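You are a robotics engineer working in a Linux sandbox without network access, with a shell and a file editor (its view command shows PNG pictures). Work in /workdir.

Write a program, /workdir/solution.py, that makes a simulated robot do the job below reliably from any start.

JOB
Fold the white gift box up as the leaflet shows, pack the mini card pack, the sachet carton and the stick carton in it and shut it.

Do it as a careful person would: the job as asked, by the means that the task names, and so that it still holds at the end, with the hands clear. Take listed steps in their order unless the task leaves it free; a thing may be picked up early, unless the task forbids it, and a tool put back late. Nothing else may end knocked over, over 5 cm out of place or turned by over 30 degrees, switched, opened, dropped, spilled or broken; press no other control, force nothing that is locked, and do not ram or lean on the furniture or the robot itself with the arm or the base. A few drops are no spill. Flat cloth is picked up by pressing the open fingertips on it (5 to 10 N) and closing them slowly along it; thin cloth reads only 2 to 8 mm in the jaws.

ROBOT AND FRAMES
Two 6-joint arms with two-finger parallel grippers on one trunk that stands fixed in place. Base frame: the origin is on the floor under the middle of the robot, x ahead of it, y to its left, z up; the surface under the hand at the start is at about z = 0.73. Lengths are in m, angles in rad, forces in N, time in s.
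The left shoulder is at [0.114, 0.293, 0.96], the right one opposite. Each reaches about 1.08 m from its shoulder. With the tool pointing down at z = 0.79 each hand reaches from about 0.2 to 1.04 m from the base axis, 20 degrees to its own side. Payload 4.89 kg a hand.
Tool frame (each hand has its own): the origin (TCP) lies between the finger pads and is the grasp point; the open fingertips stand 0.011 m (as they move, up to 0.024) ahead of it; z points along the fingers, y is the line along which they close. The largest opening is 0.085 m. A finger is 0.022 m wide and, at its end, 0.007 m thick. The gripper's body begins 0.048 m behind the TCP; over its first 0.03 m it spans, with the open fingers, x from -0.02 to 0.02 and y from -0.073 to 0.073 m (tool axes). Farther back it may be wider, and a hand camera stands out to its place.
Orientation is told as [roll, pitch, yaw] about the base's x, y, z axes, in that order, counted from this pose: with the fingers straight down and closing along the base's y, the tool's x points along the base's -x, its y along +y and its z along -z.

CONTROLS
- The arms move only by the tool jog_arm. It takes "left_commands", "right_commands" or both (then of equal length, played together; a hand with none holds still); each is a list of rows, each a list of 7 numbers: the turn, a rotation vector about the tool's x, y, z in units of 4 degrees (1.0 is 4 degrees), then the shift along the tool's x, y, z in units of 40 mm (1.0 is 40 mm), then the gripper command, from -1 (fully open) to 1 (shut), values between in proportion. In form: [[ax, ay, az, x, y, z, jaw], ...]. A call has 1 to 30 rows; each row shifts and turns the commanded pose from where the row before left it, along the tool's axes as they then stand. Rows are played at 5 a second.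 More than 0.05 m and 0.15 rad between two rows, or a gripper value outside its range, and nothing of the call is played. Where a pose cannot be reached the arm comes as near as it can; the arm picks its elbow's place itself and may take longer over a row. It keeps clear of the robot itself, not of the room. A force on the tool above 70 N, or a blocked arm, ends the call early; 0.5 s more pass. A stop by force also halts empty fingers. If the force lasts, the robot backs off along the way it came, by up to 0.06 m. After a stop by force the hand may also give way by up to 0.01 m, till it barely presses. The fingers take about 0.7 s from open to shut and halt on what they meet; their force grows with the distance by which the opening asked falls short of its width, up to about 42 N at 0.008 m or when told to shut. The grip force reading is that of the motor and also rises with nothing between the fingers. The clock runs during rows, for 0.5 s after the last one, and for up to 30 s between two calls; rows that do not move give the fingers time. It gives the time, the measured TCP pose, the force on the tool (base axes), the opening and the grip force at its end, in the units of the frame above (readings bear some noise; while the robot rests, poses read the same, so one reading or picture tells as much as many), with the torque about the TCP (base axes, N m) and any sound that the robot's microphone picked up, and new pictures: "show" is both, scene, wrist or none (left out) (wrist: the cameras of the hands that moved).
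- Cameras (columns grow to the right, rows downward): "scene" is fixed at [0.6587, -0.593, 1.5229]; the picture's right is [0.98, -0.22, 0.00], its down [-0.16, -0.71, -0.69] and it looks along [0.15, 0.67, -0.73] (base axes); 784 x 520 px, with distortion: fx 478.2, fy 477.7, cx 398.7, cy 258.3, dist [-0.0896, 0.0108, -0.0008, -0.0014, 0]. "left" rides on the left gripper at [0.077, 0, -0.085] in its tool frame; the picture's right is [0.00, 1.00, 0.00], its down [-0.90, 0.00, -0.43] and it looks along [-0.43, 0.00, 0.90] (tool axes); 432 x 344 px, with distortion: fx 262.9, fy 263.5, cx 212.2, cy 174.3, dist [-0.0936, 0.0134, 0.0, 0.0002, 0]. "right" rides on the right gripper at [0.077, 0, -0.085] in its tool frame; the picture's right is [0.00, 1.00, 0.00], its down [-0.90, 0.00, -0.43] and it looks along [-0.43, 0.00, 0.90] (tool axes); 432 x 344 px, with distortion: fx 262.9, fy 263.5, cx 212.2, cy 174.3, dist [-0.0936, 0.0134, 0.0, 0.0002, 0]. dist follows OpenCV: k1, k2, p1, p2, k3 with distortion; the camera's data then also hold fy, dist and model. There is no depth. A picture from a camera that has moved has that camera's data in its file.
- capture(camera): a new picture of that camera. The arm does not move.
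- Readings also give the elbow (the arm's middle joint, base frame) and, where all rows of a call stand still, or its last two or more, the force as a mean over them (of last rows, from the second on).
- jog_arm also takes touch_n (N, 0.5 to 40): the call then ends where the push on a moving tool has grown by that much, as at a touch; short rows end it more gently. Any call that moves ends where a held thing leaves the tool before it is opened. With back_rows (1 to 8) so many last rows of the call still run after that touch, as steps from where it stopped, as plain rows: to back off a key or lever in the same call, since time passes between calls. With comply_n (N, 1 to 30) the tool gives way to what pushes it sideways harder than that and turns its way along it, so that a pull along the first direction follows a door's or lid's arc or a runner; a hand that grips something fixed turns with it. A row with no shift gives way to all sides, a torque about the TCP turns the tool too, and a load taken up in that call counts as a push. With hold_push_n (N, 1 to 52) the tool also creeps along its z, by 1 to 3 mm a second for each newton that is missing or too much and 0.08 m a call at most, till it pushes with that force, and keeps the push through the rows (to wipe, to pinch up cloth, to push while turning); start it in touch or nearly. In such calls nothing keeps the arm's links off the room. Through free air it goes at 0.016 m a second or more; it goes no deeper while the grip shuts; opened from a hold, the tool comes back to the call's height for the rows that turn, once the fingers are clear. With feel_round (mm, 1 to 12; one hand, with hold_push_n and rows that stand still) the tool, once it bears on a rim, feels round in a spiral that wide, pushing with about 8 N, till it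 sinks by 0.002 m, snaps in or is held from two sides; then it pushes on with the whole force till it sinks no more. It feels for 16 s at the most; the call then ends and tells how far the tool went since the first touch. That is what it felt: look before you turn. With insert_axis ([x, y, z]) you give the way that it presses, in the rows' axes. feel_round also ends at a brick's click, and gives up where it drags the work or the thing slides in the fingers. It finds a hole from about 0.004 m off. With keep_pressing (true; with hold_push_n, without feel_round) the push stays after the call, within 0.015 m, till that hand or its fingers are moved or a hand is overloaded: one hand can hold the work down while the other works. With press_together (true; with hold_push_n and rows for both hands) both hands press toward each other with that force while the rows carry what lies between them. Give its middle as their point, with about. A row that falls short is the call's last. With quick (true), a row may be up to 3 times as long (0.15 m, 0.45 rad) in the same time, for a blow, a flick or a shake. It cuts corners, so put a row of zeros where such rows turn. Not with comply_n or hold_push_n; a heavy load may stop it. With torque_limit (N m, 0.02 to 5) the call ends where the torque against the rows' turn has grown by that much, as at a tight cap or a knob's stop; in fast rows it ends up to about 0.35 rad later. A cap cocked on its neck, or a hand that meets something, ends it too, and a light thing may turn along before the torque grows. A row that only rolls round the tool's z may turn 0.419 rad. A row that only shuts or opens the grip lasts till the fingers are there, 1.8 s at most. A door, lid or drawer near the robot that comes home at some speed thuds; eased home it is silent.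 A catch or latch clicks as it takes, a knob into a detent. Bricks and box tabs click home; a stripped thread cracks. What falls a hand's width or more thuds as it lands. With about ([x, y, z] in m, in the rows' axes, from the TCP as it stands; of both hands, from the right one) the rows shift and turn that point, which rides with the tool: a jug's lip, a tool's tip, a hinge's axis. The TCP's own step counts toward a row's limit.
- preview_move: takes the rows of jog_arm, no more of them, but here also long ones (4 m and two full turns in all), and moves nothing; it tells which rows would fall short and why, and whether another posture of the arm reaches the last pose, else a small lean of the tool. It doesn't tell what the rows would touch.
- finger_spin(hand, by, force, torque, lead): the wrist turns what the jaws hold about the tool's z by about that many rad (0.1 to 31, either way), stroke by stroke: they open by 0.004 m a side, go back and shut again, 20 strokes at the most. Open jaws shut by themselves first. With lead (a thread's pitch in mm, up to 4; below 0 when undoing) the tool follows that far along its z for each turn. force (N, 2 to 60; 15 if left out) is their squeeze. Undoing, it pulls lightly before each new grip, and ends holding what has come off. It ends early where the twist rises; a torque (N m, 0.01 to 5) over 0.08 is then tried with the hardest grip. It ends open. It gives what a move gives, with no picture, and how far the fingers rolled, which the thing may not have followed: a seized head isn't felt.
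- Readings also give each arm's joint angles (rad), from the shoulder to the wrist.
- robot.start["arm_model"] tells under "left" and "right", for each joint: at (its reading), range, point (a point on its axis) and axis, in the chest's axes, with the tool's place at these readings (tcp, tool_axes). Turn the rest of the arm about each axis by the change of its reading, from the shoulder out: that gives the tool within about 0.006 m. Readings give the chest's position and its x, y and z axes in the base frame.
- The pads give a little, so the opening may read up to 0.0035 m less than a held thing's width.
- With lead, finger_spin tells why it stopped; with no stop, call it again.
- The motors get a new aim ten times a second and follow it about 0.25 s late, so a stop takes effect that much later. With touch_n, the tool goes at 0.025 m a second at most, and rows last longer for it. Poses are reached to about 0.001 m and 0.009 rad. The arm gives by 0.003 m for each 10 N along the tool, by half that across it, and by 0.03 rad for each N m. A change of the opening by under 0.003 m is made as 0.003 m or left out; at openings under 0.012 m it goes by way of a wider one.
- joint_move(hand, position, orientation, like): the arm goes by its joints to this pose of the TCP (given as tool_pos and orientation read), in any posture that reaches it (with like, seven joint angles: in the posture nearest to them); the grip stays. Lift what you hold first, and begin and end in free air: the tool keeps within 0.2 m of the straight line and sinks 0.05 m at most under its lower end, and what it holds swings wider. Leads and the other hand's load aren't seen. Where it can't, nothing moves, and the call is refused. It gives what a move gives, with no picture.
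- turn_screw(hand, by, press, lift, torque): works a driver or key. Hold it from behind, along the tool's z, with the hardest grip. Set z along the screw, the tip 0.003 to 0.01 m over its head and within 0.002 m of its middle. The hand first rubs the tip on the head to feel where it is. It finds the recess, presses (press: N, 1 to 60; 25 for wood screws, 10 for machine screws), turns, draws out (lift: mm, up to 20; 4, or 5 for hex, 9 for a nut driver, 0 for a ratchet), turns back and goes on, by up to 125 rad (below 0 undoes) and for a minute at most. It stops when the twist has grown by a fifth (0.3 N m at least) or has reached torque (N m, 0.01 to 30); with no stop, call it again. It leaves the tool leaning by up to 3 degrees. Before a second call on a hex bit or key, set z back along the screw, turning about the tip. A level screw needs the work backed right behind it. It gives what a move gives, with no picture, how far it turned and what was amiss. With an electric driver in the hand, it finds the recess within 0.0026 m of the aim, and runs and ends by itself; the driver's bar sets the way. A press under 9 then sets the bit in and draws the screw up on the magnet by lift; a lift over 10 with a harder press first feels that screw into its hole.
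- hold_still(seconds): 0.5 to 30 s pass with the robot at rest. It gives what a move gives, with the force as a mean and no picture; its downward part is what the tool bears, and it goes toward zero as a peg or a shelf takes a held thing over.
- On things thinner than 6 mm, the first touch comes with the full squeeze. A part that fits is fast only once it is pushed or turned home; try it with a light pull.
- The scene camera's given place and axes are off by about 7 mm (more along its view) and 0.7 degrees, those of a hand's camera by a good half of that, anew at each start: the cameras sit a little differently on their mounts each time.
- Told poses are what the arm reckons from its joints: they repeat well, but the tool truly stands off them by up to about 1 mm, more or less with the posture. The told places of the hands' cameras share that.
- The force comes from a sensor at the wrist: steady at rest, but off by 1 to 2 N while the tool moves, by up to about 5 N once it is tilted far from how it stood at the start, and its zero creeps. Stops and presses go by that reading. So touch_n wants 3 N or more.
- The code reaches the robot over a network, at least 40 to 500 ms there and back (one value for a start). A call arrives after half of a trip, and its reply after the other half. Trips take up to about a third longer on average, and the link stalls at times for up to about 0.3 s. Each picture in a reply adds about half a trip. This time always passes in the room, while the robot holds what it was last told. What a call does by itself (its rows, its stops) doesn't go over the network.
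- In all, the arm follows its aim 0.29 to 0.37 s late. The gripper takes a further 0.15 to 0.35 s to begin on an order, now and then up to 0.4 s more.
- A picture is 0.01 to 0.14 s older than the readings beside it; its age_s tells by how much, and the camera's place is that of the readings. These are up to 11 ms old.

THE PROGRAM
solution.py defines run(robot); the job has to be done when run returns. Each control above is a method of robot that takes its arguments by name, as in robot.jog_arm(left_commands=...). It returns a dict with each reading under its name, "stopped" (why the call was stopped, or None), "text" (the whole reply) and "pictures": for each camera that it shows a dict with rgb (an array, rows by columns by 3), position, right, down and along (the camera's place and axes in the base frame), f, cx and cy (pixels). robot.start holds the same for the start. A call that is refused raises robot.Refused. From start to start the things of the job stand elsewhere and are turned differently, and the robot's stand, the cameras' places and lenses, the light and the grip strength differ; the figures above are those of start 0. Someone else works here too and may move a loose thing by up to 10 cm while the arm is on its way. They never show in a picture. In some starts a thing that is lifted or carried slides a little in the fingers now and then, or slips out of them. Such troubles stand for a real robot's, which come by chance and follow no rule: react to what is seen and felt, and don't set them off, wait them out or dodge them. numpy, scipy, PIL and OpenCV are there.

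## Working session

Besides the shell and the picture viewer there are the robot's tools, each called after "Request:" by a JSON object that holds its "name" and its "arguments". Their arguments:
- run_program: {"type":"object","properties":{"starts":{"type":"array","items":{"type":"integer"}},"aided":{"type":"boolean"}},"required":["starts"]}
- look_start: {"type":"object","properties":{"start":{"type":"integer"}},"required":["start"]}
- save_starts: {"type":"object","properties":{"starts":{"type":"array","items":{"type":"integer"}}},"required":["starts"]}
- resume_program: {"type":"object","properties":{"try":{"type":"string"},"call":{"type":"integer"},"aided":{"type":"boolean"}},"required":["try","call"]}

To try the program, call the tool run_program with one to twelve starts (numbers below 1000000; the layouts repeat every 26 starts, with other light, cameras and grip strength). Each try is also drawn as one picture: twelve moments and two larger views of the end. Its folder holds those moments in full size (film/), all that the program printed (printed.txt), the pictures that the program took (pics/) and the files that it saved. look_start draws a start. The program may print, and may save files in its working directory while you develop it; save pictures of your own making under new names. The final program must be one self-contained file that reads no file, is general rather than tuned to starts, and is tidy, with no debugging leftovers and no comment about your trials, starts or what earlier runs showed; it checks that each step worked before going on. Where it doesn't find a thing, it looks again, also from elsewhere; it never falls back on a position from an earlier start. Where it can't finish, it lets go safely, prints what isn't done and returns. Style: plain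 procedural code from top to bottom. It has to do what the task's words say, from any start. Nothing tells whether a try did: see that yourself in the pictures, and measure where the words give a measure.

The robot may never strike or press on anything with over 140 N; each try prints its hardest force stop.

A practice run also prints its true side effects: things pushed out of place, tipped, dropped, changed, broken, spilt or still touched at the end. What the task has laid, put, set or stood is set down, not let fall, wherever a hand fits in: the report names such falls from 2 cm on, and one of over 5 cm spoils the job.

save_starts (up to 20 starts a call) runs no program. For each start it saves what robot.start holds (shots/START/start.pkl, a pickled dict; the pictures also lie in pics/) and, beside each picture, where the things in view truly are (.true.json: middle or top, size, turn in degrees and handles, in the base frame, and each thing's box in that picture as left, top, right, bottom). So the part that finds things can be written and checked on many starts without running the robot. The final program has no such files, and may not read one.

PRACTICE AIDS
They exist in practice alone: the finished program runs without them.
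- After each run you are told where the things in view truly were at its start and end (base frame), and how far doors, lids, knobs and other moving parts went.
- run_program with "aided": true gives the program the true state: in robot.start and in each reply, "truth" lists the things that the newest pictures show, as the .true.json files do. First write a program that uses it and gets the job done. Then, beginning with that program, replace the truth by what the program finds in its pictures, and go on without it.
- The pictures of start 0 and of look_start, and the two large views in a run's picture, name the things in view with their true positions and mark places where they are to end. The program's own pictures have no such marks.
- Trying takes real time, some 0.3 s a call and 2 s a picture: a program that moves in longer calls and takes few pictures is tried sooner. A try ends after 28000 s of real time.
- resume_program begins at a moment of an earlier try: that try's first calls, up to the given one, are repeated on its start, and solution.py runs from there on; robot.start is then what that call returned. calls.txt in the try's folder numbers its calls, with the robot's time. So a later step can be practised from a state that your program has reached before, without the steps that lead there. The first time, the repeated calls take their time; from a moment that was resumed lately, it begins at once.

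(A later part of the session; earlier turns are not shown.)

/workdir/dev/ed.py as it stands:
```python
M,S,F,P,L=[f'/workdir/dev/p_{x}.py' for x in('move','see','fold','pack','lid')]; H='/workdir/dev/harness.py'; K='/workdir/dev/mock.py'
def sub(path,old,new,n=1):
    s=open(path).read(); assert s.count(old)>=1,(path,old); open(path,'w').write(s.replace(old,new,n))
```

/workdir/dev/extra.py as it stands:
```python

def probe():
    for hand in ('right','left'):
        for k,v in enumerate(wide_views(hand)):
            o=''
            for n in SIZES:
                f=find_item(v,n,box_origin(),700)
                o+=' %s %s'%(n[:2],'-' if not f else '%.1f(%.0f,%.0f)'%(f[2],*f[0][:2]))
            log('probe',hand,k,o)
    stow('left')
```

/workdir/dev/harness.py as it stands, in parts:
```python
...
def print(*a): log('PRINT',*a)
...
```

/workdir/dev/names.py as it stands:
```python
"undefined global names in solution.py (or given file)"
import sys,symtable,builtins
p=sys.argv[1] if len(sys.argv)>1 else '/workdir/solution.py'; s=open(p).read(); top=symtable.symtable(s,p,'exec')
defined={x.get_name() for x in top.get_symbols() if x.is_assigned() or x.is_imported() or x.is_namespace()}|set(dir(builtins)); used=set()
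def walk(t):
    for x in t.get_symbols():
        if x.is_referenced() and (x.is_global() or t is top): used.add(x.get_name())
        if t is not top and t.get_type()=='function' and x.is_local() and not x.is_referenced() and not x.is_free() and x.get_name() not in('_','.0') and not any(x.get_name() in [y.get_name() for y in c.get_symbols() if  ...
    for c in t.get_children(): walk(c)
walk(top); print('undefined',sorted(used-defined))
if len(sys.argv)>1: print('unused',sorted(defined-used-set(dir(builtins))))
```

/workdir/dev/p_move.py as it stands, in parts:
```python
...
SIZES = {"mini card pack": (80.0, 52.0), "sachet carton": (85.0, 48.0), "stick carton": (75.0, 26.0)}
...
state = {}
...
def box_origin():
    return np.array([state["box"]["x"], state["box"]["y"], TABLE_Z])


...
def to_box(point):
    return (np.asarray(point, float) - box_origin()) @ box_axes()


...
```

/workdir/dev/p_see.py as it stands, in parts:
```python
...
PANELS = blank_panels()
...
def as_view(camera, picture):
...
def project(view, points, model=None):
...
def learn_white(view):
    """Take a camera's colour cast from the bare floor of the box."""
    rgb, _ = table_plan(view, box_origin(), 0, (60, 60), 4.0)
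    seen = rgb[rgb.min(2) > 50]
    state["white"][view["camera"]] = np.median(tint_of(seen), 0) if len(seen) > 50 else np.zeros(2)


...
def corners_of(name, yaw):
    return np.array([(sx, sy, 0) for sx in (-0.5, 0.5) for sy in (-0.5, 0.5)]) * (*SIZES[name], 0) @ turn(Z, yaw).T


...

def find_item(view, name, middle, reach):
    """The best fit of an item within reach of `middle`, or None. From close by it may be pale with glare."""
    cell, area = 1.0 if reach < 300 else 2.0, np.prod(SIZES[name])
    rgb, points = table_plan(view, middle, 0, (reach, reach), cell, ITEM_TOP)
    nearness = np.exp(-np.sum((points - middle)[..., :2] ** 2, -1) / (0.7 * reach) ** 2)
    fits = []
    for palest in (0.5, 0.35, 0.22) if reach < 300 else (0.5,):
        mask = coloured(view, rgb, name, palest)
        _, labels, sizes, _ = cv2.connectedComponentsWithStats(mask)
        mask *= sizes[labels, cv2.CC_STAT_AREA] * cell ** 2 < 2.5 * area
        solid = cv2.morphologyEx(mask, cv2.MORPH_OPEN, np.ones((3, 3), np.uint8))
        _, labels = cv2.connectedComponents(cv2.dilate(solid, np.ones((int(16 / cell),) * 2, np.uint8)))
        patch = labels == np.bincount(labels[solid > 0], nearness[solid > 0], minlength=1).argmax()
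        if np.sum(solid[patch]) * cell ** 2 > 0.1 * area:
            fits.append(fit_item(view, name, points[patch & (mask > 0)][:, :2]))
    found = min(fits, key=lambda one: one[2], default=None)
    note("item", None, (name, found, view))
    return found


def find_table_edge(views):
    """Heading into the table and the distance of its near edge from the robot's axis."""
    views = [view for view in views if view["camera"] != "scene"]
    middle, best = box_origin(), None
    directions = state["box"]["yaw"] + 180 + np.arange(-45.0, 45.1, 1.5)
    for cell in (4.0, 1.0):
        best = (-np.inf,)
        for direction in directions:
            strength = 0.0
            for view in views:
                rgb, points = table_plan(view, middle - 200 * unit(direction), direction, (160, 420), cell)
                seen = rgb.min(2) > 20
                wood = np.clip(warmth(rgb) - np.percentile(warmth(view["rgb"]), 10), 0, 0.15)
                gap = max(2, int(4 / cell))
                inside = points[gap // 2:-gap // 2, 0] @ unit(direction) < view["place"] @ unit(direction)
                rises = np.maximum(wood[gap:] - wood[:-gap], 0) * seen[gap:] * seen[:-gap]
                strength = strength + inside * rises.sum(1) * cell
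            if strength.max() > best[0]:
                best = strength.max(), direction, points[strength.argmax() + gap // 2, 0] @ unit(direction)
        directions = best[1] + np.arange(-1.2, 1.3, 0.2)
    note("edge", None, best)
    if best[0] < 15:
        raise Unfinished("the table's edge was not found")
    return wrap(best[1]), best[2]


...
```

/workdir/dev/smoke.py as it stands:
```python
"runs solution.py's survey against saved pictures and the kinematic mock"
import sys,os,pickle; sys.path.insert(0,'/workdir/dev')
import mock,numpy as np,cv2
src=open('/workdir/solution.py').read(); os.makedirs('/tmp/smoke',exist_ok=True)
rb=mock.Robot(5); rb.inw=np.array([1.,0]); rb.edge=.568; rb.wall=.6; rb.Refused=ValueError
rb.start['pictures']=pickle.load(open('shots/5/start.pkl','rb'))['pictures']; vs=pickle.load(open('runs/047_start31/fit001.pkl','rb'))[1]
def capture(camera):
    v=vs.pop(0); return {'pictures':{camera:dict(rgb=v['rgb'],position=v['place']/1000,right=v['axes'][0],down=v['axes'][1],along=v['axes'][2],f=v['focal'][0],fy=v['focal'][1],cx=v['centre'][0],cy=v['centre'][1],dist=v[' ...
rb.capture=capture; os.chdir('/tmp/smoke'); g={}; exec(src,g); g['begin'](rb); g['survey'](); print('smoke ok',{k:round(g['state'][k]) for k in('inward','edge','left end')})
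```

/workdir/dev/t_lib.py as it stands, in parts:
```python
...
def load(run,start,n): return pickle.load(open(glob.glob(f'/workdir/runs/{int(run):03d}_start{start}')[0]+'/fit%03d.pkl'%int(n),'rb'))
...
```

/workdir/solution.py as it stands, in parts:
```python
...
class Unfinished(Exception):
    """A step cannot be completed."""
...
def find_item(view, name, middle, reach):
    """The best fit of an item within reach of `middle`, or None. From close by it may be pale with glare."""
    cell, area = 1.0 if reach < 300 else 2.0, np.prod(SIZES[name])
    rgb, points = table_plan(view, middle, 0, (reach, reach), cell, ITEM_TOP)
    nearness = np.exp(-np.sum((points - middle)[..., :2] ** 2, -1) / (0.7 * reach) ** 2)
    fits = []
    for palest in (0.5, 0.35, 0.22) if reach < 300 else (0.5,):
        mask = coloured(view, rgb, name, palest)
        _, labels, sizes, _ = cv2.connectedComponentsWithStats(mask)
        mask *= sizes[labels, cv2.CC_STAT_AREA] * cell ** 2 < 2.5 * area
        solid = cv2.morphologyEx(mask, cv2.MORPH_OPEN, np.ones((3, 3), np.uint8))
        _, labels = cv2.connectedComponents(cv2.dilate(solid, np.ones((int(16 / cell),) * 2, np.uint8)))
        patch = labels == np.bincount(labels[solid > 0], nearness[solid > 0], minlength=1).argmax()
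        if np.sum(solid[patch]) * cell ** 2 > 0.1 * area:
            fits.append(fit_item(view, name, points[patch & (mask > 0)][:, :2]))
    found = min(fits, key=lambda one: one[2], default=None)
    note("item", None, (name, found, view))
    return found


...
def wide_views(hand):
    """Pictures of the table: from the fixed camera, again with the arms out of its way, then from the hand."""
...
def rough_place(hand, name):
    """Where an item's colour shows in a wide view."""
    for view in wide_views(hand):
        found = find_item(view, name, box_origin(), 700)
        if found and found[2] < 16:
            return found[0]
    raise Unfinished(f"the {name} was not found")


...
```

```bash
cd /workdir && ls shots/0 shots/0/pics && python - <<'E'
import json
d=json.load(open('/workdir/shots/0/pics/000_scene.true.json')); print(str(d)[:700])
E
cat > dev/t_wide.py <<'E'
"t_wide: find_item in every start's first scene picture"
exec(open('/workdir/dev/t_lib.py').read())
from PIL import Image
def truth(lay):
    T={}
    for f in glob.glob(f'/workdir/shots/{lay}/pics/*.true.json'):
        d=json.load(open(f)); d=d if isinstance(d,list) else d.get('things',d)
        for t in d: T[t['name']]=t
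    return T
def pic(path,cam):
    j=json.load(open(path[:-4]+'.json')); j['rgb']=np.array(Image.open(path).convert('RGB')); return as_view(cam,j)
def starts():
    seen={}
    for d in sorted(glob.glob('/workdir/runs/*_start*'))+glob.glob('/workdir/shots/*'):
        s=int(re.search(r'(\d+)$',d).group(1)); p=d+'/pics/000_scene.png'
        if os.path.exists(p) and (s not in seen) and ('shots' in d or os.path.exists(d+'/pics/000_left.png')): seen[s]=p
    return seen
import os
E
```

```text
shots/0:
pics
start.pkl

shots/0/pics:
000_left.json
000_left.png
000_left.true.json
000_right.json
000_right.png
000_right.true.json
000_scene.json
000_scene.png
000_scene.true.json
{'time_s': 0.0, 'things': [{'name': 'white gift box', 'centre': [0.771, 0.045, 0.731], 'size': [0.203, 0.163, 0.003], 'yaw': -163.0, 'tilt': 0, 'foot_top_z': [0.73, 0.733], 'box': [331, 248, 452, 337]}, {'name': 'mini card pack', 'centre': [0.84, 0.388, 0.742], 'size': [0.08, 0.052, 0.016], 'yaw': -49.0, 'tilt': 0, 'foot_top_z': [0.734, 0.75], 'box': [372, 170, 409, 195]}, {'name': 'white gift box inside', 'top': [0.771, 0.043, 0.733], 'size': [0.176, 0.126], 'yaw': -163.0}, {'name': 'sachet carton', 'centre': [0.9, 0.441, 0.742], 'size': [0.085, 0.048, 0.016], 'yaw': -50.0, 'tilt': 0, 'foot_top_z': [0.734, 0.75], 'box': [391, 156, 426, 180]}, {'name': 'stick carton', 'centre': [0.79, 0.344,
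```

```bash
cd /workdir && cat >> dev/t_wide.py <<'E'
SRC=open('/workdir/dev/p_see.py').read(); FI=SRC[SRC.index('def find_item('):SRC.index('def find_table_edge')]
variants={a:FI.replace('int(16 / cell)',f'int({a} / cell)') for a in sys.argv[1:]}
S=starts(); res={a:[] for a in variants}
for s,p in sorted(S.items()):
    T=truth(s%26); b=T['white gift box']
    state.update(box={**dict.fromkeys(PANELS,0.),'x':b['centre'][0]*1000,'y':b['centre'][1]*1000,'yaw':b['yaw']},white={})
    v=pic(p,'scene'); learn_white(v)
    for a,src in variants.items():
        exec(src)
        for n in SIZES:
            f=find_item(v,n,box_origin(),700); c=np.array(T[n]['centre'])*1000 if n in T else None
            if c is None: continue
            res[a].append((s,n[:2],f[2] if f else 99,np.linalg.norm((f[0]-c)[:2]) if f else 999))
print(len(S),'starts')
for a,r in res.items():
    print('--',a)
    for n in('mi','sa','st'):
        x=np.array([q[2:] for q in r if q[1]==n]); ok=x[:,1]<45
        print(n,'resid pct50/90/max',np.percentile(x[ok,0],[50,90,100]),'err',np.percentile(x[ok,1],[50,90,100]),'wrong:',[(q[0],round(q[2],1),round(q[3])) for q in r if q[1]==n and q[3]>=45])
E
python dev/t_wide.py 16 24 30
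```

```text
70 starts
-- 16
mi resid pct50/90/max [10.2 12.5 33. ] err [14.4 24.4 43. ] wrong: [(22, 99, 999), (86, np.float64(1.3), 66)]
sa resid pct50/90/max [ 2.3 10.  12.8] err [11.9 23.6 34.1] wrong: [(3, 99, 999), (25, np.float64(145.9), 554), (53, np.float64(6.3), 47), (86, np.float64(1.2), 64), (105, 99, 999)]
st resid pct50/90/max [ 0.8  2.  18.9] err [11.7 20.2 43.4] wrong: [(25, 99, 999), (86, np.float64(1.3), 72)]
-- 24
mi resid pct50/90/max [ 2.2  3.1 33. ] err [11.6 21.7 43. ] wrong: [(22, 99, 999), (86, np.float64(1.3), 66)]
sa resid pct50/90/max [2.2 3.1 7.6] err [11.4 18.6 27.2] wrong: [(3, 99, 999), (25, np.float64(148.6), 559), (53, np.float64(6.3), 47), (86, np.float64(1.2), 64), (105, 99, 999)]
st resid pct50/90/max [ 0.7  1.4 16.6] err [11.7 20.1 43.4] wrong: [(25, 99, 999), (86, np.float64(1.3), 72)]
-- 30
mi resid pct50/90/max [ 2.2  3.1 20.8] err [11.5 21.6 43. ] wrong: [(22, 99, 999), (86, np.float64(1.3), 66)]
sa resid pct50/90/max [2.2 3.1 7.6] err [11.4 18.6 27.2] wrong: [(3, 99, 999), (25, np.float64(151.7), 565), (53, np.float64(6.2), 47), (86, np.float64(1.2), 64), (105, 99, 999)]
st resid pct50/90/max [ 0.7  1.2 15.7] err [11.7 20.6 43.4] wrong: [(25, 99, 999), (86, np.float64(2.9), 71)]
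```

```bash
cd /workdir && python - <<'E'
import sys; sys.argv=['x']
s=open('dev/t_wide.py').read(); exec(s[:s.index('SRC=')])
for l in (8,1): 
    T=truth(l); print(l,{k[:8]:(T[k].get('centre'),T[k]['yaw']) for k in ('white gift box',*SIZES) if k in T})
E
python -c "
from PIL import Image
import glob
ps=[glob.glob(f'/workdir/runs/*_start{s}/pics/000_scene.png')[0] for s in (25,105,53)]+['/workdir/shots/8/pics/000_scene.png','/workdir/runs/075_start86/pics/000_scene.png','/workdir/shots/22/pics/000_scene.png']
m=Image.new('RGB',(3*480,2*318))
for i,p in enumerate(ps): m.paste(Image.open(p).resize((480,318),Image.LANCZOS),(480*(i%3),318*(i//3)))
m.save('/workdir/dev/m1.png')"
```

```text
8 {'white gi': ([0.782, 0.043, 0.731], -157.0), 'mini car': ([0.863, 0.374, 0.742], 106.0), 'sachet c': ([0.786, 0.352, 0.742], 105.0), 'stick ca': ([0.928, 0.391, 0.742], 107.0)}
1 {'white gi': ([0.554, -0.578, 0.731], 133.0), 'mini car': ([0.801, -0.339, 0.742], 2.0), 'sachet c': ([0.798, -0.259, 0.742], 1.0), 'stick ca': ([0.803, -0.406, 0.742], 3.0)}Traceback (most recent call last):
  File "<string>", line 4, in <module>
    ps=[glob.glob(f'/workdir/runs/*_start{s}/pics/000_scene.png')[0] for s in (25,105,53)]+['/workdir/shots/8/pics/000_scene.png','/workdir/runs/075_start86/pics/000_scene.png','/workdir/shots/22/pics/000_scene.png']
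        ~~~~~~~~~~~~~~~~~~~~~~~~~~~~~~~~~~~~~~~~~~~~~~~~~~~~~~~~~^^^
IndexError: list index out of range
```

View /workdir/dev/m1.png

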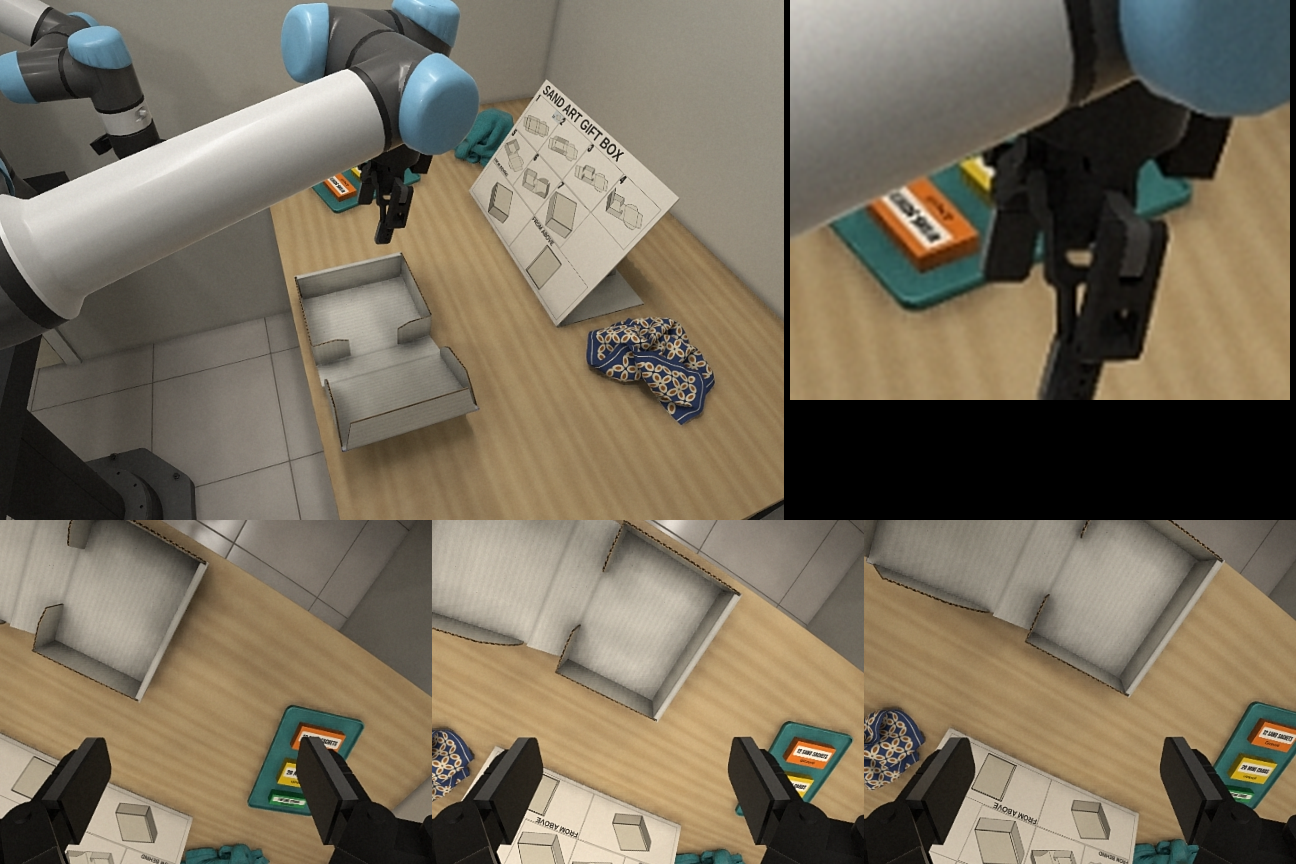

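```bash
cd /workdir && python - <<'E'
import sys; sys.argv=['x']
s=open('dev/t_wide.py').read(); exec(s[:s.index('SRC=')])
S=starts(); m=Image.new('RGB',(2*500,2*332))
for i,k in enumerate((25,105,3,22)): m.paste(Image.open(S[k]).resize((500,332),Image.LANCZOS),(500*(i%2),332*(i//2)))
m.save('/workdir/dev/m1.png')
E
```

```text
(no output)
```

View /workdir/dev/m1.png

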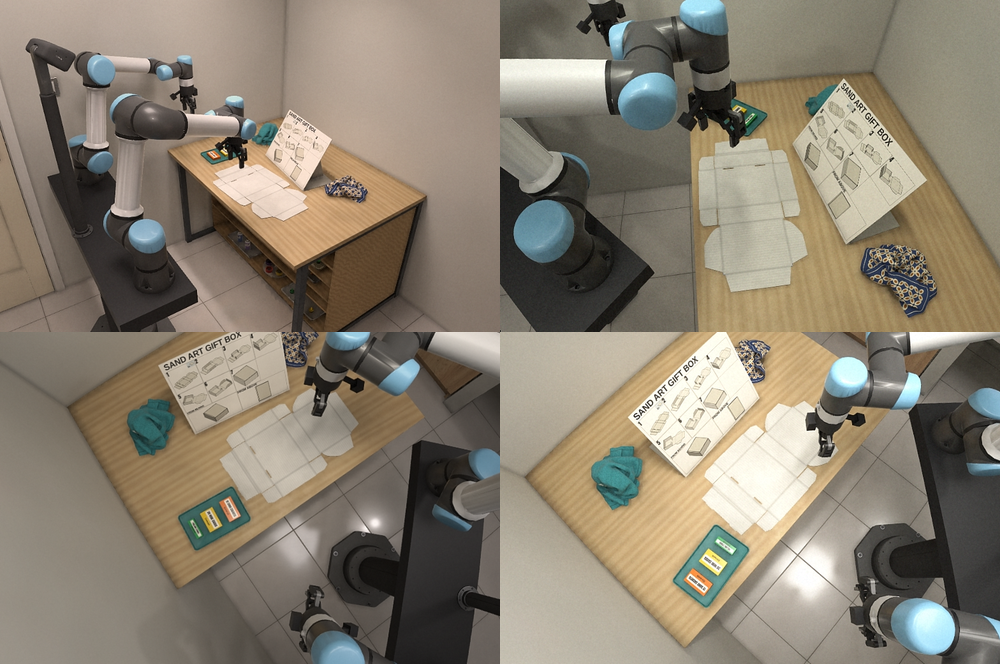

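```bash
cd /workdir && python - <<'E'
s=open('dev/t_wide.py').read()
s=s.replace("variants={a:FI.replace('int(16 / cell)',f'int({a} / cell)') for a in sys.argv[1:]}","variants={a:FI.replace('int(16 / cell)',f'int({a[:2]} / cell)').replace('else (0.5,)','else '+a[2:]) for a in sys.argv[1:]}")
s=s.replace("ok=x[:,1]<45","ok=x[:,1]<80").replace("q[3]>=45","q[3]>=80 or q[1]==n and q[2]>6").replace("round(q[2],1)","round(float(q[2]),1)")
open('dev/t_wide.py','w').write(s)
E
python dev/t_wide.py '26(0.5,)' '26(0.5,0.35)' '26(0.5,0.35,0.22)'
```

```text
70 starts
-- 26(0.5,)
mi resid pct50/90/max [ 2.2  3.1 20.8] err [11.5 22.2 66. ] wrong: [(0, 7.3, 22), (3, 13.6, 22), (22, 99.0, 999), (25, 20.3, 25), (53, 6.7, 43), (105, 20.8, 4)]
sa resid pct50/90/max [2.2 3.2 7.6] err [11.4 19.  63.6] wrong: [(0, 7.6, 16), (3, 99.0, 999), (25, 149.9, 560), (46, 6.9, 19), (53, 6.3, 47), (105, 99.0, 999)]
st resid pct50/90/max [ 0.7  1.4 16.6] err [11.8 20.8 71.3] wrong: [(22, 16.6, 15), (25, 99.0, 999)]
-- 26(0.5,0.35)
mi resid pct50/90/max [ 1.2  1.8 18.8] err [11.3 23.5 67.5] wrong: [(22, 6.9, 13), (25, 16.1, 24), (105, 18.8, 8)]
sa resid pct50/90/max [1.4 2.2 6.7] err [11.4 24.  64.2] wrong: [(3, 6.7, 23), (105, 99.0, 999)]
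st resid pct50/90/max [0.7 1.1 2.6] err [11.8 21.3 71.3] wrong: [(25, 8.7, 95)]
-- 26(0.5,0.35,0.22)
mi resid pct50/90/max [ 0.8  1.1 17.5] err [11.3 24.  67.5] wrong: [(25, 14.3, 28), (105, 17.5, 10)]
sa resid pct50/90/max [1.  1.7 6.7] err [11.5 24.  64.2] wrong: [(3, 6.7, 23), (105, 99.0, 999)]
st resid pct50/90/max [0.7 1.1 2.6] err [11.8 21.9 71.3] wrong: [(25, 8.7, 95)]
```

```bash
cd /workdir && python dev/t_wide.py '32(0.5,0.35,0.22)' && python - <<'E'
import sys; sys.argv=['x']
s=open('dev/t_wide.py').read(); exec(s[:s.index('S=starts()')])
exec(FI.replace('int(16 / cell)','16').replace('else (0.5,)','else (0.5,0.35,0.22)'))
out=[]
for s,p in sorted(starts().items()):
    T=truth(s%26); b=T['white gift box']
    state.update(box={**dict.fromkeys(PANELS,0.),'x':b['centre'][0]*1000,'y':b['centre'][1]*1000,'yaw':b['yaw']},white={})
    v=pic(p,'scene'); learn_white(v)
    for n in SIZES:
        f=find_item(v,n,box_origin(),700)
        if not f or f[2]>4: continue
        w={**v,'rgb':v['rgb'].copy()}; c=f[0]+corners_of(n,f[1])*1.35
        px=project(v,np.vstack([c,c+(0,0,22)])); cv2.fillConvexPoly(w['rgb'],cv2.convexHull(px.astype(np.int32)),(20,20,20))
        g=find_item(w,n,box_origin(),700)
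        if g and g[2]<16: out.append((s,n[:2],round(float(g[2]),1),int(np.linalg.norm(g[0]-f[0]))))
print(len(out),sorted(out,key=lambda q:q[2])[:30])
E
```

```text
70 starts
-- 32(0.5,0.35,0.22)
mi resid pct50/90/max [ 0.8  1.1 17.5] err [11.3 24.  67.5] wrong: [(25, 14.3, 28), (105, 17.5, 10)]
sa resid pct50/90/max [1.  1.7 6.6] err [11.5 24.  64.2] wrong: [(3, 6.6, 23), (105, 99.0, 999)]
st resid pct50/90/max [0.7 1.1 3.2] err [11.8 20.9 70.9] wrong: [(25, 7.8, 88)]
15 [(22, 'sa', 3.1, 1197), (32, 'sa', 3.8, 896), (100, 'sa', 4.8, 953), (64, 'sa', 6.3, 716), (57, 'sa', 6.4, 655), (1, 'sa', 7.5, 1068), (88, 'sa', 8.3, 685), (12, 'sa', 9.5, 728), (79, 'sa', 9.9, 1005), (19, 'sa', 10.1, 665), (29, 'sa', 11.0, 950), (30, 'sa', 12.2, 1190), (52, 'sa', 12.2, 539), (49, 'sa', 12.3, 634), (70, 'sa', 14.2, 769)]
```

```bash
cd /workdir && python - <<'E'
import sys; sys.argv=['x']
s=open('dev/t_wide.py').read(); exec(s[:s.index('S=starts()')])
for pal in('(0.5,0.35,0.22)','(0.5,0.35)'):
  exec(FI.replace('int(16 / cell)','16').replace('else (0.5,)','else '+pal))
  out=[]
  for s,p in sorted(starts().items()):
    T=truth(s%26); b=T['white gift box']
    state.update(box={**dict.fromkeys(PANELS,0.),'x':b['centre'][0]*1000,'y':b['centre'][1]*1000,'yaw':b['yaw']},white={})
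    v=pic(p,'scene'); learn_white(v)
    for n in SIZES:
        f=find_item(v,n,box_origin(),700)
        if not f or f[2]>4: continue
        w={**v,'rgb':v['rgb'].copy()}; c=f[0]+corners_of(n,f[1])*1.35
        px=project(v,np.vstack([c,c+(0,0,22)])); cv2.fillConvexPoly(w['rgb'],cv2.convexHull(px.astype(np.int32)),(20,20,20))
        g=find_item(w,n,box_origin(),700)
        if g and g[2]<16: out.append((s,n[:2],round(float(g[2]),1),to_box(g[0])[:2].astype(int).tolist()))
  print(pal,len(out),sorted(out,key=lambda q:q[2])[:30])
E
```

```text
(0.5,0.35,0.22) 15 [(22, 'sa', 3.1, [158, 796]), (32, 'sa', 3.8, [136, 570]), (100, 'sa', 4.8, [182, 540]), (64, 'sa', 6.3, [120, 405]), (57, 'sa', 6.4, [171, 351]), (1, 'sa', 7.5, [-370, 559]), (88, 'sa', 8.3, [40, 393]), (12, 'sa', 9.5, [130, 433]), (79, 'sa', 9.9, [-60, 601]), (19, 'sa', 10.1, [130, 339]), (29, 'sa', 11.0, [-442, 513]), (30, 'sa', 12.2, [10, 786]), (52, 'sa', 12.2, [185, -22]), (49, 'sa', 12.3, [81, 338]), (70, 'sa', 14.2, [-474, 150])]
(0.5,0.35) 1 [(30, 'sa', 12.2, [10, 786])]
```

```bash
cd /workdir && python - <<'E'
exec(open('dev/ed.py').read())
sub(P,'''    """Where an item's colour shows in a wide view."""
    for view in wide_views(hand):
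        found = find_item(view, name, box_origin(), 700)
        if found and found[2] < 16:
            return found[0]
    raise Unfinished(f"the {name} was not found")
''','''    """Where an item shows in a wide view; a poor fit counts only if no view gives a better one."""
    fits = []
    for view in wide_views(hand):
        found = find_item(view, name, box_origin(), 700)
        if found and found[2] < 16:
            fits.append(found)
            if found[2] < 6:
                break
    if not fits:
        raise Unfinished(f"the {name} was not found")
    return min(fits, key=lambda one: one[2])[0]
''')
sub(S,"else (0.5,):","else (0.5, 0.35):")
sub(S,"np.ones((int(16 / cell),) * 2, np.uint8)","np.ones((16, 16), np.uint8)")
sub(S,'''"""The best fit of an item within reach of `middle`, or None. From close by it may be pale with glare."""''','''"""The best fit of an item within reach of `middle`, or None. It may be pale with glare and split by its label."""''')
E
rm dev/extra.py; dev/final && python dev/names.py solution.py | grep -v "unused local"; python dev/smoke.py
```

```text
1424 lines; longest 120
undefined []
unused ['run']
smoke ok {'inward': 0, 'edge': 569, 'left end': 594}
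```

Request:
{"name": "run_program", "arguments": {"starts": [138,107,108,103,113,106,111,115,117,119,120,104]}}

```text
start 138: the program ran to its end; ended at 868 s after 289 calls; force stops 0; side effects: none; picture: runs/077_start138/film.png
truly, at the start (base frame, m): white gift box middle [0.782, 0.043, 0.731], turned -157.0 degrees; mini card pack middle [0.863, 0.374, 0.742], turned 106.0 degrees; white gift box inside top [0.783, 0.042, 0.733], turned -157.0 degrees; sachet carton middle [0.786, 0.352, 0.742], turned 105.0 degrees; stick carton middle [0.928, 0.391, 0.742], turned 107.0 degrees; white gift box right side middle [0.662, -0.007, 0.731], turned to 0.0 degrees (shut 90.0, open 0.0); white gift box right back ear middle [0.704, -0.107, 0.731], turned to 0.0 degrees (shut 90.0, open 0.0); white gift box right front ear middle [0.62, 0.092, 0.731], turned to -0.0 degrees (shut 90.0, open 0.0); white gift box right lid wing middle [0.758, -0.205, 0.731], turned to 0.0 degrees (shut 90.0, open 0.0); white gift box back wall middle [0.826, -0.059, 0.731], turned to -0.0 degrees (shut 90.0, open 0.0); white gift box front wall middle [0.739, 0.145, 0.731], turned to -0.0 degrees (shut 90.0, open 0.0); white gift box wall top middle [0.727, 0.175, 0.731], turned to -0.0 degrees (shut 90.0, open 0.0); gift tray middle [0.852, 0.37, 0.736], turned 106.0 degrees; white gift box lid middle [0.867, -0.156, 0.731], turned to 0.0 degrees (shut 90.0, open 0.0); white gift box inner wall middle [0.714, 0.205, 0.731], turned to -0.0 degrees (shut 90.0, open 0.0); white gift box left side middle [0.903, 0.094, 0.731], turned to 0.0 degrees (shut 90.0, open 0.0)
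truly, at the end (base frame, m): white gift box middle [0.741, -0.029, 0.731], turned -180.0 degrees; mini card pack middle [0.787, -0.024, 0.741], turned -180.0 degrees; white gift box inside top [0.741, -0.031, 0.733], turned -180.0 degrees; sachet carton middle [0.698, -0.024, 0.741], turned 180.0 degrees; stick carton middle [0.741, -0.083, 0.741], turned -180.0 degrees; white gift box lid middle [0.741, -0.036, 0.79], turned to 91.5 degrees (shut 90.0, open 0.0); white gift box wall top middle [0.741, 0.05, 0.79], turned to 89.7 degrees (shut 90.0, open 0.0); white gift box left lid wing middle [0.836, -0.032, 0.768], turned to 94.7 degrees (shut 90.0, open 0.0); white gift box back wall middle [0.741, -0.112, 0.761], turned to 87.8 degrees (shut 90.0, open 0.0); white gift box lid flap middle [0.741, 0.041, 0.767], turned to 88.2 degrees (shut 90.0, open 0.0); white gift box left back ear middle [0.813, -0.107, 0.761], turned to 89.5 degrees (shut 90.0, open 0.0); white gift box left side middle [0.843, -0.029, 0.761], turned to 89.5 degrees (shut 90.0, open 0.0); white gift box right lid wing middle [0.647, -0.033, 0.768], turned to 96.5 degrees (shut 90.0, open 0.0); white gift box inner wall middle [0.741, 0.046, 0.761], turned to 89.6 degrees (shut 90.0, open 0.0); white gift box front wall middle [0.741, 0.053, 0.761], turned to 89.5 degrees (shut 90.0, open 0.0); white gift box right back ear middle [0.669, -0.108, 0.761], turned to 89.5 degrees (shut 90.0, open 0.0)
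truly, parts that move: white gift box right side turns from 90 (shut) to 0 (open) degrees: 0 at the start, 0 to 151.7 on the way, 89.6 at the end; white gift box right back ear turns from 90 (shut) to 0 (open) degrees: 0 at the start, -46.9 to 155.9 on the way, 89.5 at the end; white gift box right front ear turns from 90 (shut) to 0 (open) degrees: -0 at the start, -47 to 154.9 on the way, 89.6 at the end; white gift box right lid wing turns from 90 (shut) to 0 (open) degrees: 0 at the start, 0 to 163.4 on the way, 96.5 at the end; white gift box back wall turns from 90 (shut) to 0 (open) degrees: -0 at the start, -0.2 to 90.4 on the way, 87.8 at the end; white gift box front wall turns from 90 (shut) to 0 (open) degrees: -0 at the start, -0 to 90.4 on the way, 89.5 at the end; white gift box wall top turns from 90 (shut) to 0 (open) degrees: -0 at the start, -0 to 97.8 on the way, 89.7 at the end; white gift box lid turns from 90 (shut) to 0 (open) degrees: 0 at the start, -0.5 to 91.7 on the way, 91.5 at the end
The box is folded, packed and shut.

start 107: the program ran to its end; ended at 915 s after 291 calls; force stops 0; side effects: none; picture: runs/077_start107/film.png
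truly, at the start (base frame, m): white gift box middle [0.695, -0.421, 0.731], turned 134.0 degrees; mini card pack middle [0.89, -0.117, 0.742], turned 130.0 degrees; white gift box inside top [0.694, -0.422, 0.733], turned 134.0 degrees; sachet carton middle [0.829, -0.168, 0.742], turned 129.0 degrees; stick carton middle [0.941, -0.074, 0.742], turned 131.0 degrees; white gift box back wall middle [0.615, -0.497, 0.731], turned to -0.0 degrees (shut 90.0, open 0.0); white gift box right back ear middle [0.527, -0.4, 0.731], turned to 0.0 degrees (shut 90.0, open 0.0); white gift box lid middle [0.538, -0.57, 0.731], turned to 0.0 degrees (shut 90.0, open 0.0); white gift box right lid wing middle [0.453, -0.486, 0.731], turned to 0.0 degrees (shut 90.0, open 0.0); white gift box right side middle [0.605, -0.326, 0.731], turned to 0.0 degrees (shut 90.0, open 0.0); white gift box left back ear middle [0.707, -0.59, 0.731], turned to 0.0 degrees (shut 90.0, open 0.0); white gift box lid flap middle [0.465, -0.639, 0.731], turned to 0.0 degrees (shut 90.0, open 0.0); white gift box left lid wing middle [0.618, -0.659, 0.731], turned to 0.0 degrees (shut 90.0, open 0.0); white gift box left side middle [0.785, -0.515, 0.731], turned to 0.0 degrees (shut 90.0, open 0.0); white gift box front wall middle [0.775, -0.344, 0.731], turned to -0.0 degrees (shut 90.0, open 0.0); white gift box right front ear middle [0.683, -0.252, 0.731], turned to -0.0 degrees (shut 90.0, open 0.0)
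truly, at the end (base frame, m): white gift box middle [0.661, -0.314, 0.731], turned 135.0 degrees; mini card pack middle [0.697, -0.344, 0.741], turned 136.0 degrees; white gift box inside top [0.66, -0.315, 0.733], turned 135.0 degrees; sachet carton middle [0.634, -0.281, 0.741], turned 136.0 degrees; stick carton middle [0.622, -0.354, 0.741], turned 135.0 degrees; white gift box lid middle [0.656, -0.319, 0.788], turned to 93.2 degrees (shut 90.0, open 0.0); white gift box wall top middle [0.716, -0.258, 0.79], turned to 89.7 degrees (shut 90.0, open 0.0); white gift box left side middle [0.733, -0.386, 0.761], turned to 89.5 degrees (shut 90.0, open 0.0); white gift box back wall middle [0.603, -0.373, 0.761], turned to 87.9 degrees (shut 90.0, open 0.0); white gift box lid flap middle [0.71, -0.264, 0.762], turned to 86.7 degrees (shut 90.0, open 0.0); white gift box left front ear middle [0.768, -0.309, 0.761], turned to 89.6 degrees (shut 90.0, open 0.0); white gift box inner wall middle [0.713, -0.261, 0.761], turned to 89.6 degrees (shut 90.0, open 0.0); white gift box front wall middle [0.718, -0.256, 0.761], turned to 89.5 degrees (shut 90.0, open 0.0); white gift box right front ear middle [0.665, -0.208, 0.761], turned to 89.6 degrees (shut 90.0, open 0.0); white gift box right lid wing middle [0.591, -0.25, 0.766], turned to 95.6 degrees (shut 90.0, open 0.0); white gift box right side middle [0.589, -0.243, 0.761], turned to 89.6 degrees (shut 90.0, open 0.0)
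truly, parts that move: white gift box back wall turns from 90 (shut) to 0 (open) degrees: -0 at the start, -0.1 to 90.5 on the way, 87.9 at the end; white gift box right back ear turns from 90 (shut) to 0 (open) degrees: 0 at the start, -34 to 157.5 on the way, 90 at the end; white gift box lid turns from 90 (shut) to 0 (open) degrees: 0 at the start, -0.5 to 93.4 on the way, 93.2 at the end; white gift box right lid wing turns from 90 (shut) to 0 (open) degrees: 0 at the start, 0 to 161.8 on the way, 95.6 at the end; white gift box right side turns from 90 (shut) to 0 (open) degrees: 0 at the start, 0 to 148.5 on the way, 89.6 at the end; white gift box left back ear turns from 90 (shut) to 0 (open) degrees: 0 at the start, -36.5 to 152.7 on the way, 89.5 at the end; white gift box lid flap turns from 90 (shut) to 0 (open) degrees: 0 at the start, 0 to 133.5 on the way, 86.7 at the end; white gift box left lid wing turns from 90 (shut) to 0 (open) degrees: 0 at the start, 0 to 160.8 on the way, 95 at the end
The box is folded, packed and shut.

start 108: the program ran to its end; ended at 855 s after 299 calls; force stops 0; side effects: none; picture: runs/077_start108/film.png
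truly, at the start (base frame, m): white gift box middle [0.686, -0.357, 0.731], turned 148.0 degrees; mini card pack middle [0.95, -0.117, 0.742], turned -86.0 degrees; white gift box inside top [0.685, -0.358, 0.733], turned 148.0 degrees; sachet carton middle [1.03, -0.112, 0.742], turned -87.0 degrees; stick carton middle [0.883, -0.121, 0.742], turned -85.0 degrees; white gift box right back ear middle [0.518, -0.38, 0.731], turned to 0.0 degrees (shut 90.0, open 0.0); white gift box right side middle [0.574, -0.288, 0.731], turned to 0.0 degrees (shut 90.0, open 0.0); white gift box right lid wing middle [0.468, -0.481, 0.731], turned to 0.0 degrees (shut 90.0, open 0.0); white gift box back wall middle [0.627, -0.451, 0.731], turned to -0.0 degrees (shut 90.0, open 0.0); white gift box lid middle [0.572, -0.541, 0.731], turned to 0.0 degrees (shut 90.0, open 0.0); white gift box right front ear middle [0.631, -0.197, 0.731], turned to -0.0 degrees (shut 90.0, open 0.0); white gift box lid flap middle [0.519, -0.627, 0.731], turned to 0.0 degrees (shut 90.0, open 0.0); white gift box front wall middle [0.744, -0.263, 0.731], turned to -0.0 degrees (shut 90.0, open 0.0); white gift box left back ear middle [0.74, -0.517, 0.731], turned to 0.0 degrees (shut 90.0, open 0.0); white gift box inner wall middle [0.778, -0.208, 0.731], turned to -0.0 degrees (shut 90.0, open 0.0); white gift box wall top middle [0.761, -0.235, 0.731], turned to -0.0 degrees (shut 90.0, open 0.0)
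truly, at the end (base frame, m): white gift box middle [0.656, -0.318, 0.731], turned 135.0 degrees; mini card pack middle [0.69, -0.344, 0.741], turned 135.0 degrees; sachet carton middle [0.628, -0.282, 0.741], turned 135.0 degrees; stick carton middle [0.616, -0.355, 0.741], turned 135.0 degrees; white gift box lid middle [0.651, -0.323, 0.789], turned to 92.5 degrees (shut 90.0, open 0.0); white gift box wall top middle [0.712, -0.262, 0.79], turned to 85.1 degrees (shut 90.0, open 0.0); white gift box left side middle [0.729, -0.389, 0.761], turned to 89.9 degrees (shut 90.0, open 0.0); white gift box lid flap middle [0.706, -0.268, 0.764], turned to 87.3 degrees (shut 90.0, open 0.0); white gift box left front ear middle [0.763, -0.313, 0.761], turned to 89.6 degrees (shut 90.0, open 0.0); white gift box inner wall middle [0.709, -0.265, 0.762], turned to 94.2 degrees (shut 90.0, open 0.0); white gift box back wall middle [0.598, -0.376, 0.761], turned to 87.9 degrees (shut 90.0, open 0.0); white gift box front wall middle [0.714, -0.26, 0.761], turned to 89.5 degrees (shut 90.0, open 0.0); white gift box right front ear middle [0.66, -0.211, 0.761], turned to 89.6 degrees (shut 90.0, open 0.0); white gift box right side middle [0.584, -0.246, 0.761], turned to 89.4 degrees (shut 90.0, open 0.0); gift tray middle [0.962, -0.116, 0.736], turned -86.0 degrees; box leaflet middle [0.92, -0.658, 0.863], turned -131.0 degrees
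truly, parts that move: white gift box right back ear turns from 90 (shut) to 0 (open) degrees: 0 at the start, -29 to 157.9 on the way, 89.5 at the end; white gift box right side turns from 90 (shut) to 0 (open) degrees: 0 at the start, 0 to 147.3 on the way, 89.4 at the end; white gift box right lid wing turns from 90 (shut) to 0 (open) degrees: 0 at the start, 0 to 164 on the way, 96.7 at the end; white gift box back wall turns from 90 (shut) to 0 (open) degrees: -0 at the start, -0.2 to 90.4 on the way, 87.9 at the end; white gift box lid turns from 90 (shut) to 0 (open) degrees: 0 at the start, -0.4 to 92.5 on the way, 92.5 at the end; white gift box right front ear turns from 90 (shut) to 0 (open) degrees: -0 at the start, -29 to 156.6 on the way, 89.6 at the end; white gift box lid flap turns from 90 (shut) to 0 (open) degrees: 0 at the start, 0 to 133 on the way, 87.3 at the end; white gift box front wall turns from 90 (shut) to 0 (open) degrees: -0 at the start, -0 to 90.5 on the way, 89.5 at the end
The box is folded, packed and shut.

start 103: the program ran to its end; ended at 835 s after 283 calls; force stops 0; side effects: none; picture: runs/077_start103/film.png
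truly, at the start (base frame, m): white gift box middle [0.771, -0.003, 0.731], turned -176.0 degrees; mini card pack middle [0.832, 0.352, 0.742], turned 89.0 degrees; white gift box inside top [0.771, -0.005, 0.733], turned -176.0 degrees; sachet carton middle [0.752, 0.354, 0.742], turned 88.0 degrees; stick carton middle [0.899, 0.35, 0.742], turned 90.0 degrees; white gift box right back ear middle [0.647, -0.119, 0.731], turned to 0.0 degrees (shut 90.0, open 0.0); white gift box right lid wing middle [0.665, -0.23, 0.731], turned to 0.0 degrees (shut 90.0, open 0.0); white gift box right side middle [0.64, -0.012, 0.731], turned to 0.0 degrees (shut 90.0, open 0.0); white gift box back wall middle [0.778, -0.114, 0.731], turned to -0.0 degrees (shut 90.0, open 0.0); white gift box lid middle [0.784, -0.219, 0.731], turned to 0.0 degrees (shut 90.0, open 0.0); white gift box lid flap middle [0.791, -0.32, 0.731], turned to 0.0 degrees (shut 90.0, open 0.0); white gift box right front ear middle [0.634, 0.096, 0.731], turned to -0.0 degrees (shut 90.0, open 0.0); white gift box inner wall middle [0.76, 0.171, 0.731], turned to -0.0 degrees (shut 90.0, open 0.0)
truly, at the end (base frame, m): white gift box middle [0.69, -0.034, 0.731], turned -180.0 degrees; mini card pack middle [0.736, -0.028, 0.741], turned -179.0 degrees; white gift box inside top [0.69, -0.035, 0.733], turned -180.0 degrees; sachet carton middle [0.646, -0.028, 0.741], turned -179.0 degrees; stick carton middle [0.688, -0.086, 0.741], turned 180.0 degrees; white gift box lid middle [0.69, -0.041, 0.789], turned to 92.5 degrees (shut 90.0, open 0.0); white gift box wall top middle [0.689, 0.045, 0.79], turned to 89.5 degrees (shut 90.0, open 0.0); white gift box left lid wing middle [0.785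, -0.037, 0.767], turned to 94.6 degrees (shut 90.0, open 0.0); white gift box left side middle [0.791, -0.033, 0.761], turned to 89.7 degrees (shut 90.0, open 0.0); white gift box lid flap middle [0.69, 0.037, 0.764], turned to 87.3 degrees (shut 90.0, open 0.0); white gift box left back ear middle [0.762, -0.112, 0.761], turned to 89.5 degrees (shut 90.0, open 0.0); white gift box inner wall middle [0.69, 0.041, 0.761], turned to 89.8 degrees (shut 90.0, open 0.0); white gift box front wall middle [0.689, 0.048, 0.761], turned to 89.5 degrees (shut 90.0, open 0.0); white gift box back wall middle [0.69, -0.116, 0.761], turned to 87.9 degrees (shut 90.0, open 0.0); white gift box right lid wing middle [0.595, -0.038, 0.767], turned to 94.5 degrees (shut 90.0, open 0.0); white gift box right back ear middle [0.618, -0.112, 0.761], turned to 89.5 degrees (shut 90.0, open 0.0)
truly, parts that move: white gift box right back ear turns from 90 (shut) to 0 (open) degrees: 0 at the start, -34 to 156.5 on the way, 89.5 at the end; white gift box right lid wing turns from 90 (shut) to 0 (open) degrees: 0 at the start, 0 to 160.3 on the way, 94.5 at the end; white gift box right side turns from 90 (shut) to 0 (open) degrees: 0 at the start, 0 to 148.5 on the way, 89.6 at the end; white gift box back wall turns from 90 (shut) to 0 (open) degrees: -0 at the start, -0.2 to 90.4 on the way, 87.9 at the end; white gift box lid turns from 90 (shut) to 0 (open) degrees: 0 at the start, -0.5 to 92.6 on the way, 92.5 at the end; white gift box lid flap turns from 90 (shut) to 0 (open) degrees: 0 at the start, 0 to 134.6 on the way, 87.3 at the end; white gift box right front ear turns from 90 (shut) to 0 (open) degrees: -0 at the start, -34.1 to 154.9 on the way, 89.6 at the end; white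 gift box inner wall turns from 90 (shut) to 0 (open) degrees: -0 at the start, -0 to 109.2 on the way, 89.8 at the end
The box is folded, packed and shut.

start 113: the program ran to its end; ended at 872 s after 301 calls; force stops 0; side effects: none; picture: runs/077_start113/film.png
truly, at the start (base frame, m): white gift box middle [0.656, -0.39, 0.731], turned 139.0 degrees; mini card pack middle [0.929, -0.084, 0.742], turned 153.0 degrees; white gift box inside top [0.655, -0.392, 0.733], turned 139.0 degrees; sachet carton middle [0.893, -0.155, 0.742], turned 152.0 degrees; stick carton middle [0.96, -0.024, 0.742], turned 154.0 degrees; white gift box back wall middle [0.583, -0.474, 0.731], turned to -0.0 degrees (shut 90.0, open 0.0); white gift box left back ear middle [0.683, -0.557, 0.731], turned to 0.0 degrees (shut 90.0, open 0.0); white gift box left side middle [0.754, -0.476, 0.731], turned to 0.0 degrees (shut 90.0, open 0.0); white gift box right back ear middle [0.487, -0.386, 0.731], turned to 0.0 degrees (shut 90.0, open 0.0); white gift box lid middle [0.513, -0.553, 0.731], turned to 0.0 degrees (shut 90.0, open 0.0); white gift box right side middle [0.557, -0.305, 0.731], turned to 0.0 degrees (shut 90.0, open 0.0); white gift box front wall middle [0.729, -0.307, 0.731], turned to -0.0 degrees (shut 90.0, open 0.0); white gift box left lid wing middle [0.601, -0.635, 0.731], turned to 0.0 degrees (shut 90.0, open 0.0); white gift box right lid wing middle [0.421, -0.477, 0.731], turned to 0.0 degrees (shut 90.0, open 0.0); white gift box wall top middle [0.75, -0.283, 0.731], turned to -0.0 degrees (shut 90.0, open 0.0); white gift box left front ear middle [0.825, -0.395, 0.731], turned to -0.0 degrees (shut 90.0, open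 0.0)
truly, at the end (base frame, m): white gift box middle [0.658, -0.319, 0.731], turned 136.0 degrees; mini card pack middle [0.695, -0.348, 0.741], turned 136.0 degrees; white gift box inside top [0.656, -0.32, 0.733], turned 136.0 degrees; stick carton middle [0.619, -0.358, 0.741], turned 136.0 degrees; white gift box lid middle [0.653, -0.324, 0.788], turned to 92.9 degrees (shut 90.0, open 0.0); white gift box wall top middle [0.712, -0.263, 0.789], turned to 93.0 degrees (shut 90.0, open 0.0); white gift box left lid wing middle [0.723, -0.388, 0.766], turned to 95.5 degrees (shut 90.0, open 0.0); white gift box left side middle [0.73, -0.39, 0.761], turned to 89.9 degrees (shut 90.0, open 0.0); white gift box lid flap middle [0.707, -0.268, 0.763], turned to 86.9 degrees (shut 90.0, open 0.0); white gift box left front ear middle [0.764, -0.313, 0.761], turned to 89.6 degrees (shut 90.0, open 0.0); white gift box inner wall middle [0.71, -0.265, 0.761], turned to 86.3 degrees (shut 90.0, open 0.0); white gift box back wall middle [0.6, -0.378, 0.761], turned to 87.9 degrees (shut 90.0, open 0.0); white gift box front wall middle [0.715, -0.26, 0.761], turned to 89.5 degrees (shut 90.0, open 0.0); white gift box right lid wing middle [0.586, -0.255, 0.766], turned to 93.7 degrees (shut 90.0, open 0.0); white gift box right front ear middle [0.661, -0.212, 0.761], turned to 89.6 degrees (shut 90.0, open 0.0); white gift box right side middle [0.585, -0.248, 0.761], turned to 89.6 degrees (shut 90.0, open 0.0)
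truly, parts that move: white gift box back wall turns from 90 (shut) to 0 (open) degrees: -0 at the start, -0.1 to 90.5 on the way, 87.9 at the end; white gift box left back ear turns from 90 (shut) to 0 (open) degrees: 0 at the start, -31.8 to 153.8 on the way, 89.5 at the end; white gift box left side turns from 90 (shut) to 0 (open) degrees: 0 at the start, 0 to 147.9 on the way, 89.9 at the end; white gift box right back ear turns from 90 (shut) to 0 (open) degrees: 0 at the start, -32.6 to 159.8 on the way, 89.8 at the end; white gift box lid turns from 90 (shut) to 0 (open) degrees: 0 at the start, -0.4 to 92.9 on the way, 92.9 at the end; white gift box right side turns from 90 (shut) to 0 (open) degrees: 0 at the start, 0 to 148.1 on the way, 89.6 at the end; white gift box front wall turns from 90 (shut) to 0 (open) degrees: -0 at the start, -0 to 90.5 on the way, 89.5 at the end; white gift box left lid wing turns from 90 (shut) to 0 (open) degrees: 0 at the start, 0 to 161.8 on the way, 95.5 at the end
The box is folded, packed and shut.

start 106: the program ran to its end; ended at 850 s after 302 calls; force stops 0; side effects: none; picture: runs/077_start106/film.png
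truly, at the start (base frame, m): white gift box middle [0.661, -0.377, 0.731], turned 136.0 degrees; mini card pack middle [0.944, -0.113, 0.742], turned 99.0 degrees; white gift box inside top [0.66, -0.378, 0.733], turned 136.0 degrees; sachet carton middle [0.865, -0.126, 0.742], turned 98.0 degrees; stick carton middle [1.01, -0.102, 0.742], turned 100.0 degrees; white gift box right lid wing middle [0.423, -0.453, 0.731], turned to 0.0 degrees (shut 90.0, open 0.0); white gift box right back ear middle [0.493, -0.364, 0.731], turned to 0.0 degrees (shut 90.0, open 0.0); white gift box back wall middle [0.585, -0.457, 0.731], turned to -0.0 degrees (shut 90.0, open 0.0); white gift box lid middle [0.512, -0.533, 0.731], turned to 0.0 degrees (shut 90.0, open 0.0); white gift box right side middle [0.567, -0.286, 0.731], turned to 0.0 degrees (shut 90.0, open 0.0); white gift box lid flap middle [0.442, -0.606, 0.731], turned to 0.0 degrees (shut 90.0, open 0.0); white gift box left lid wing middle [0.596, -0.618, 0.731], turned to 0.0 degrees (shut 90.0, open 0.0); white gift box left back ear middle [0.681, -0.545, 0.731], turned to 0.0 degrees (shut 90.0, open 0.0); white gift box left side middle [0.756, -0.467, 0.731], turned to 0.0 degrees (shut 90.0, open 0.0); white gift box right front ear middle [0.641, -0.209, 0.731], turned to -0.0 degrees (shut 90.0, open 0.0); white gift box front wall middle [0.738, -0.297, 0.731], turned to -0.0 degrees (shut 90.0, open 0.0)
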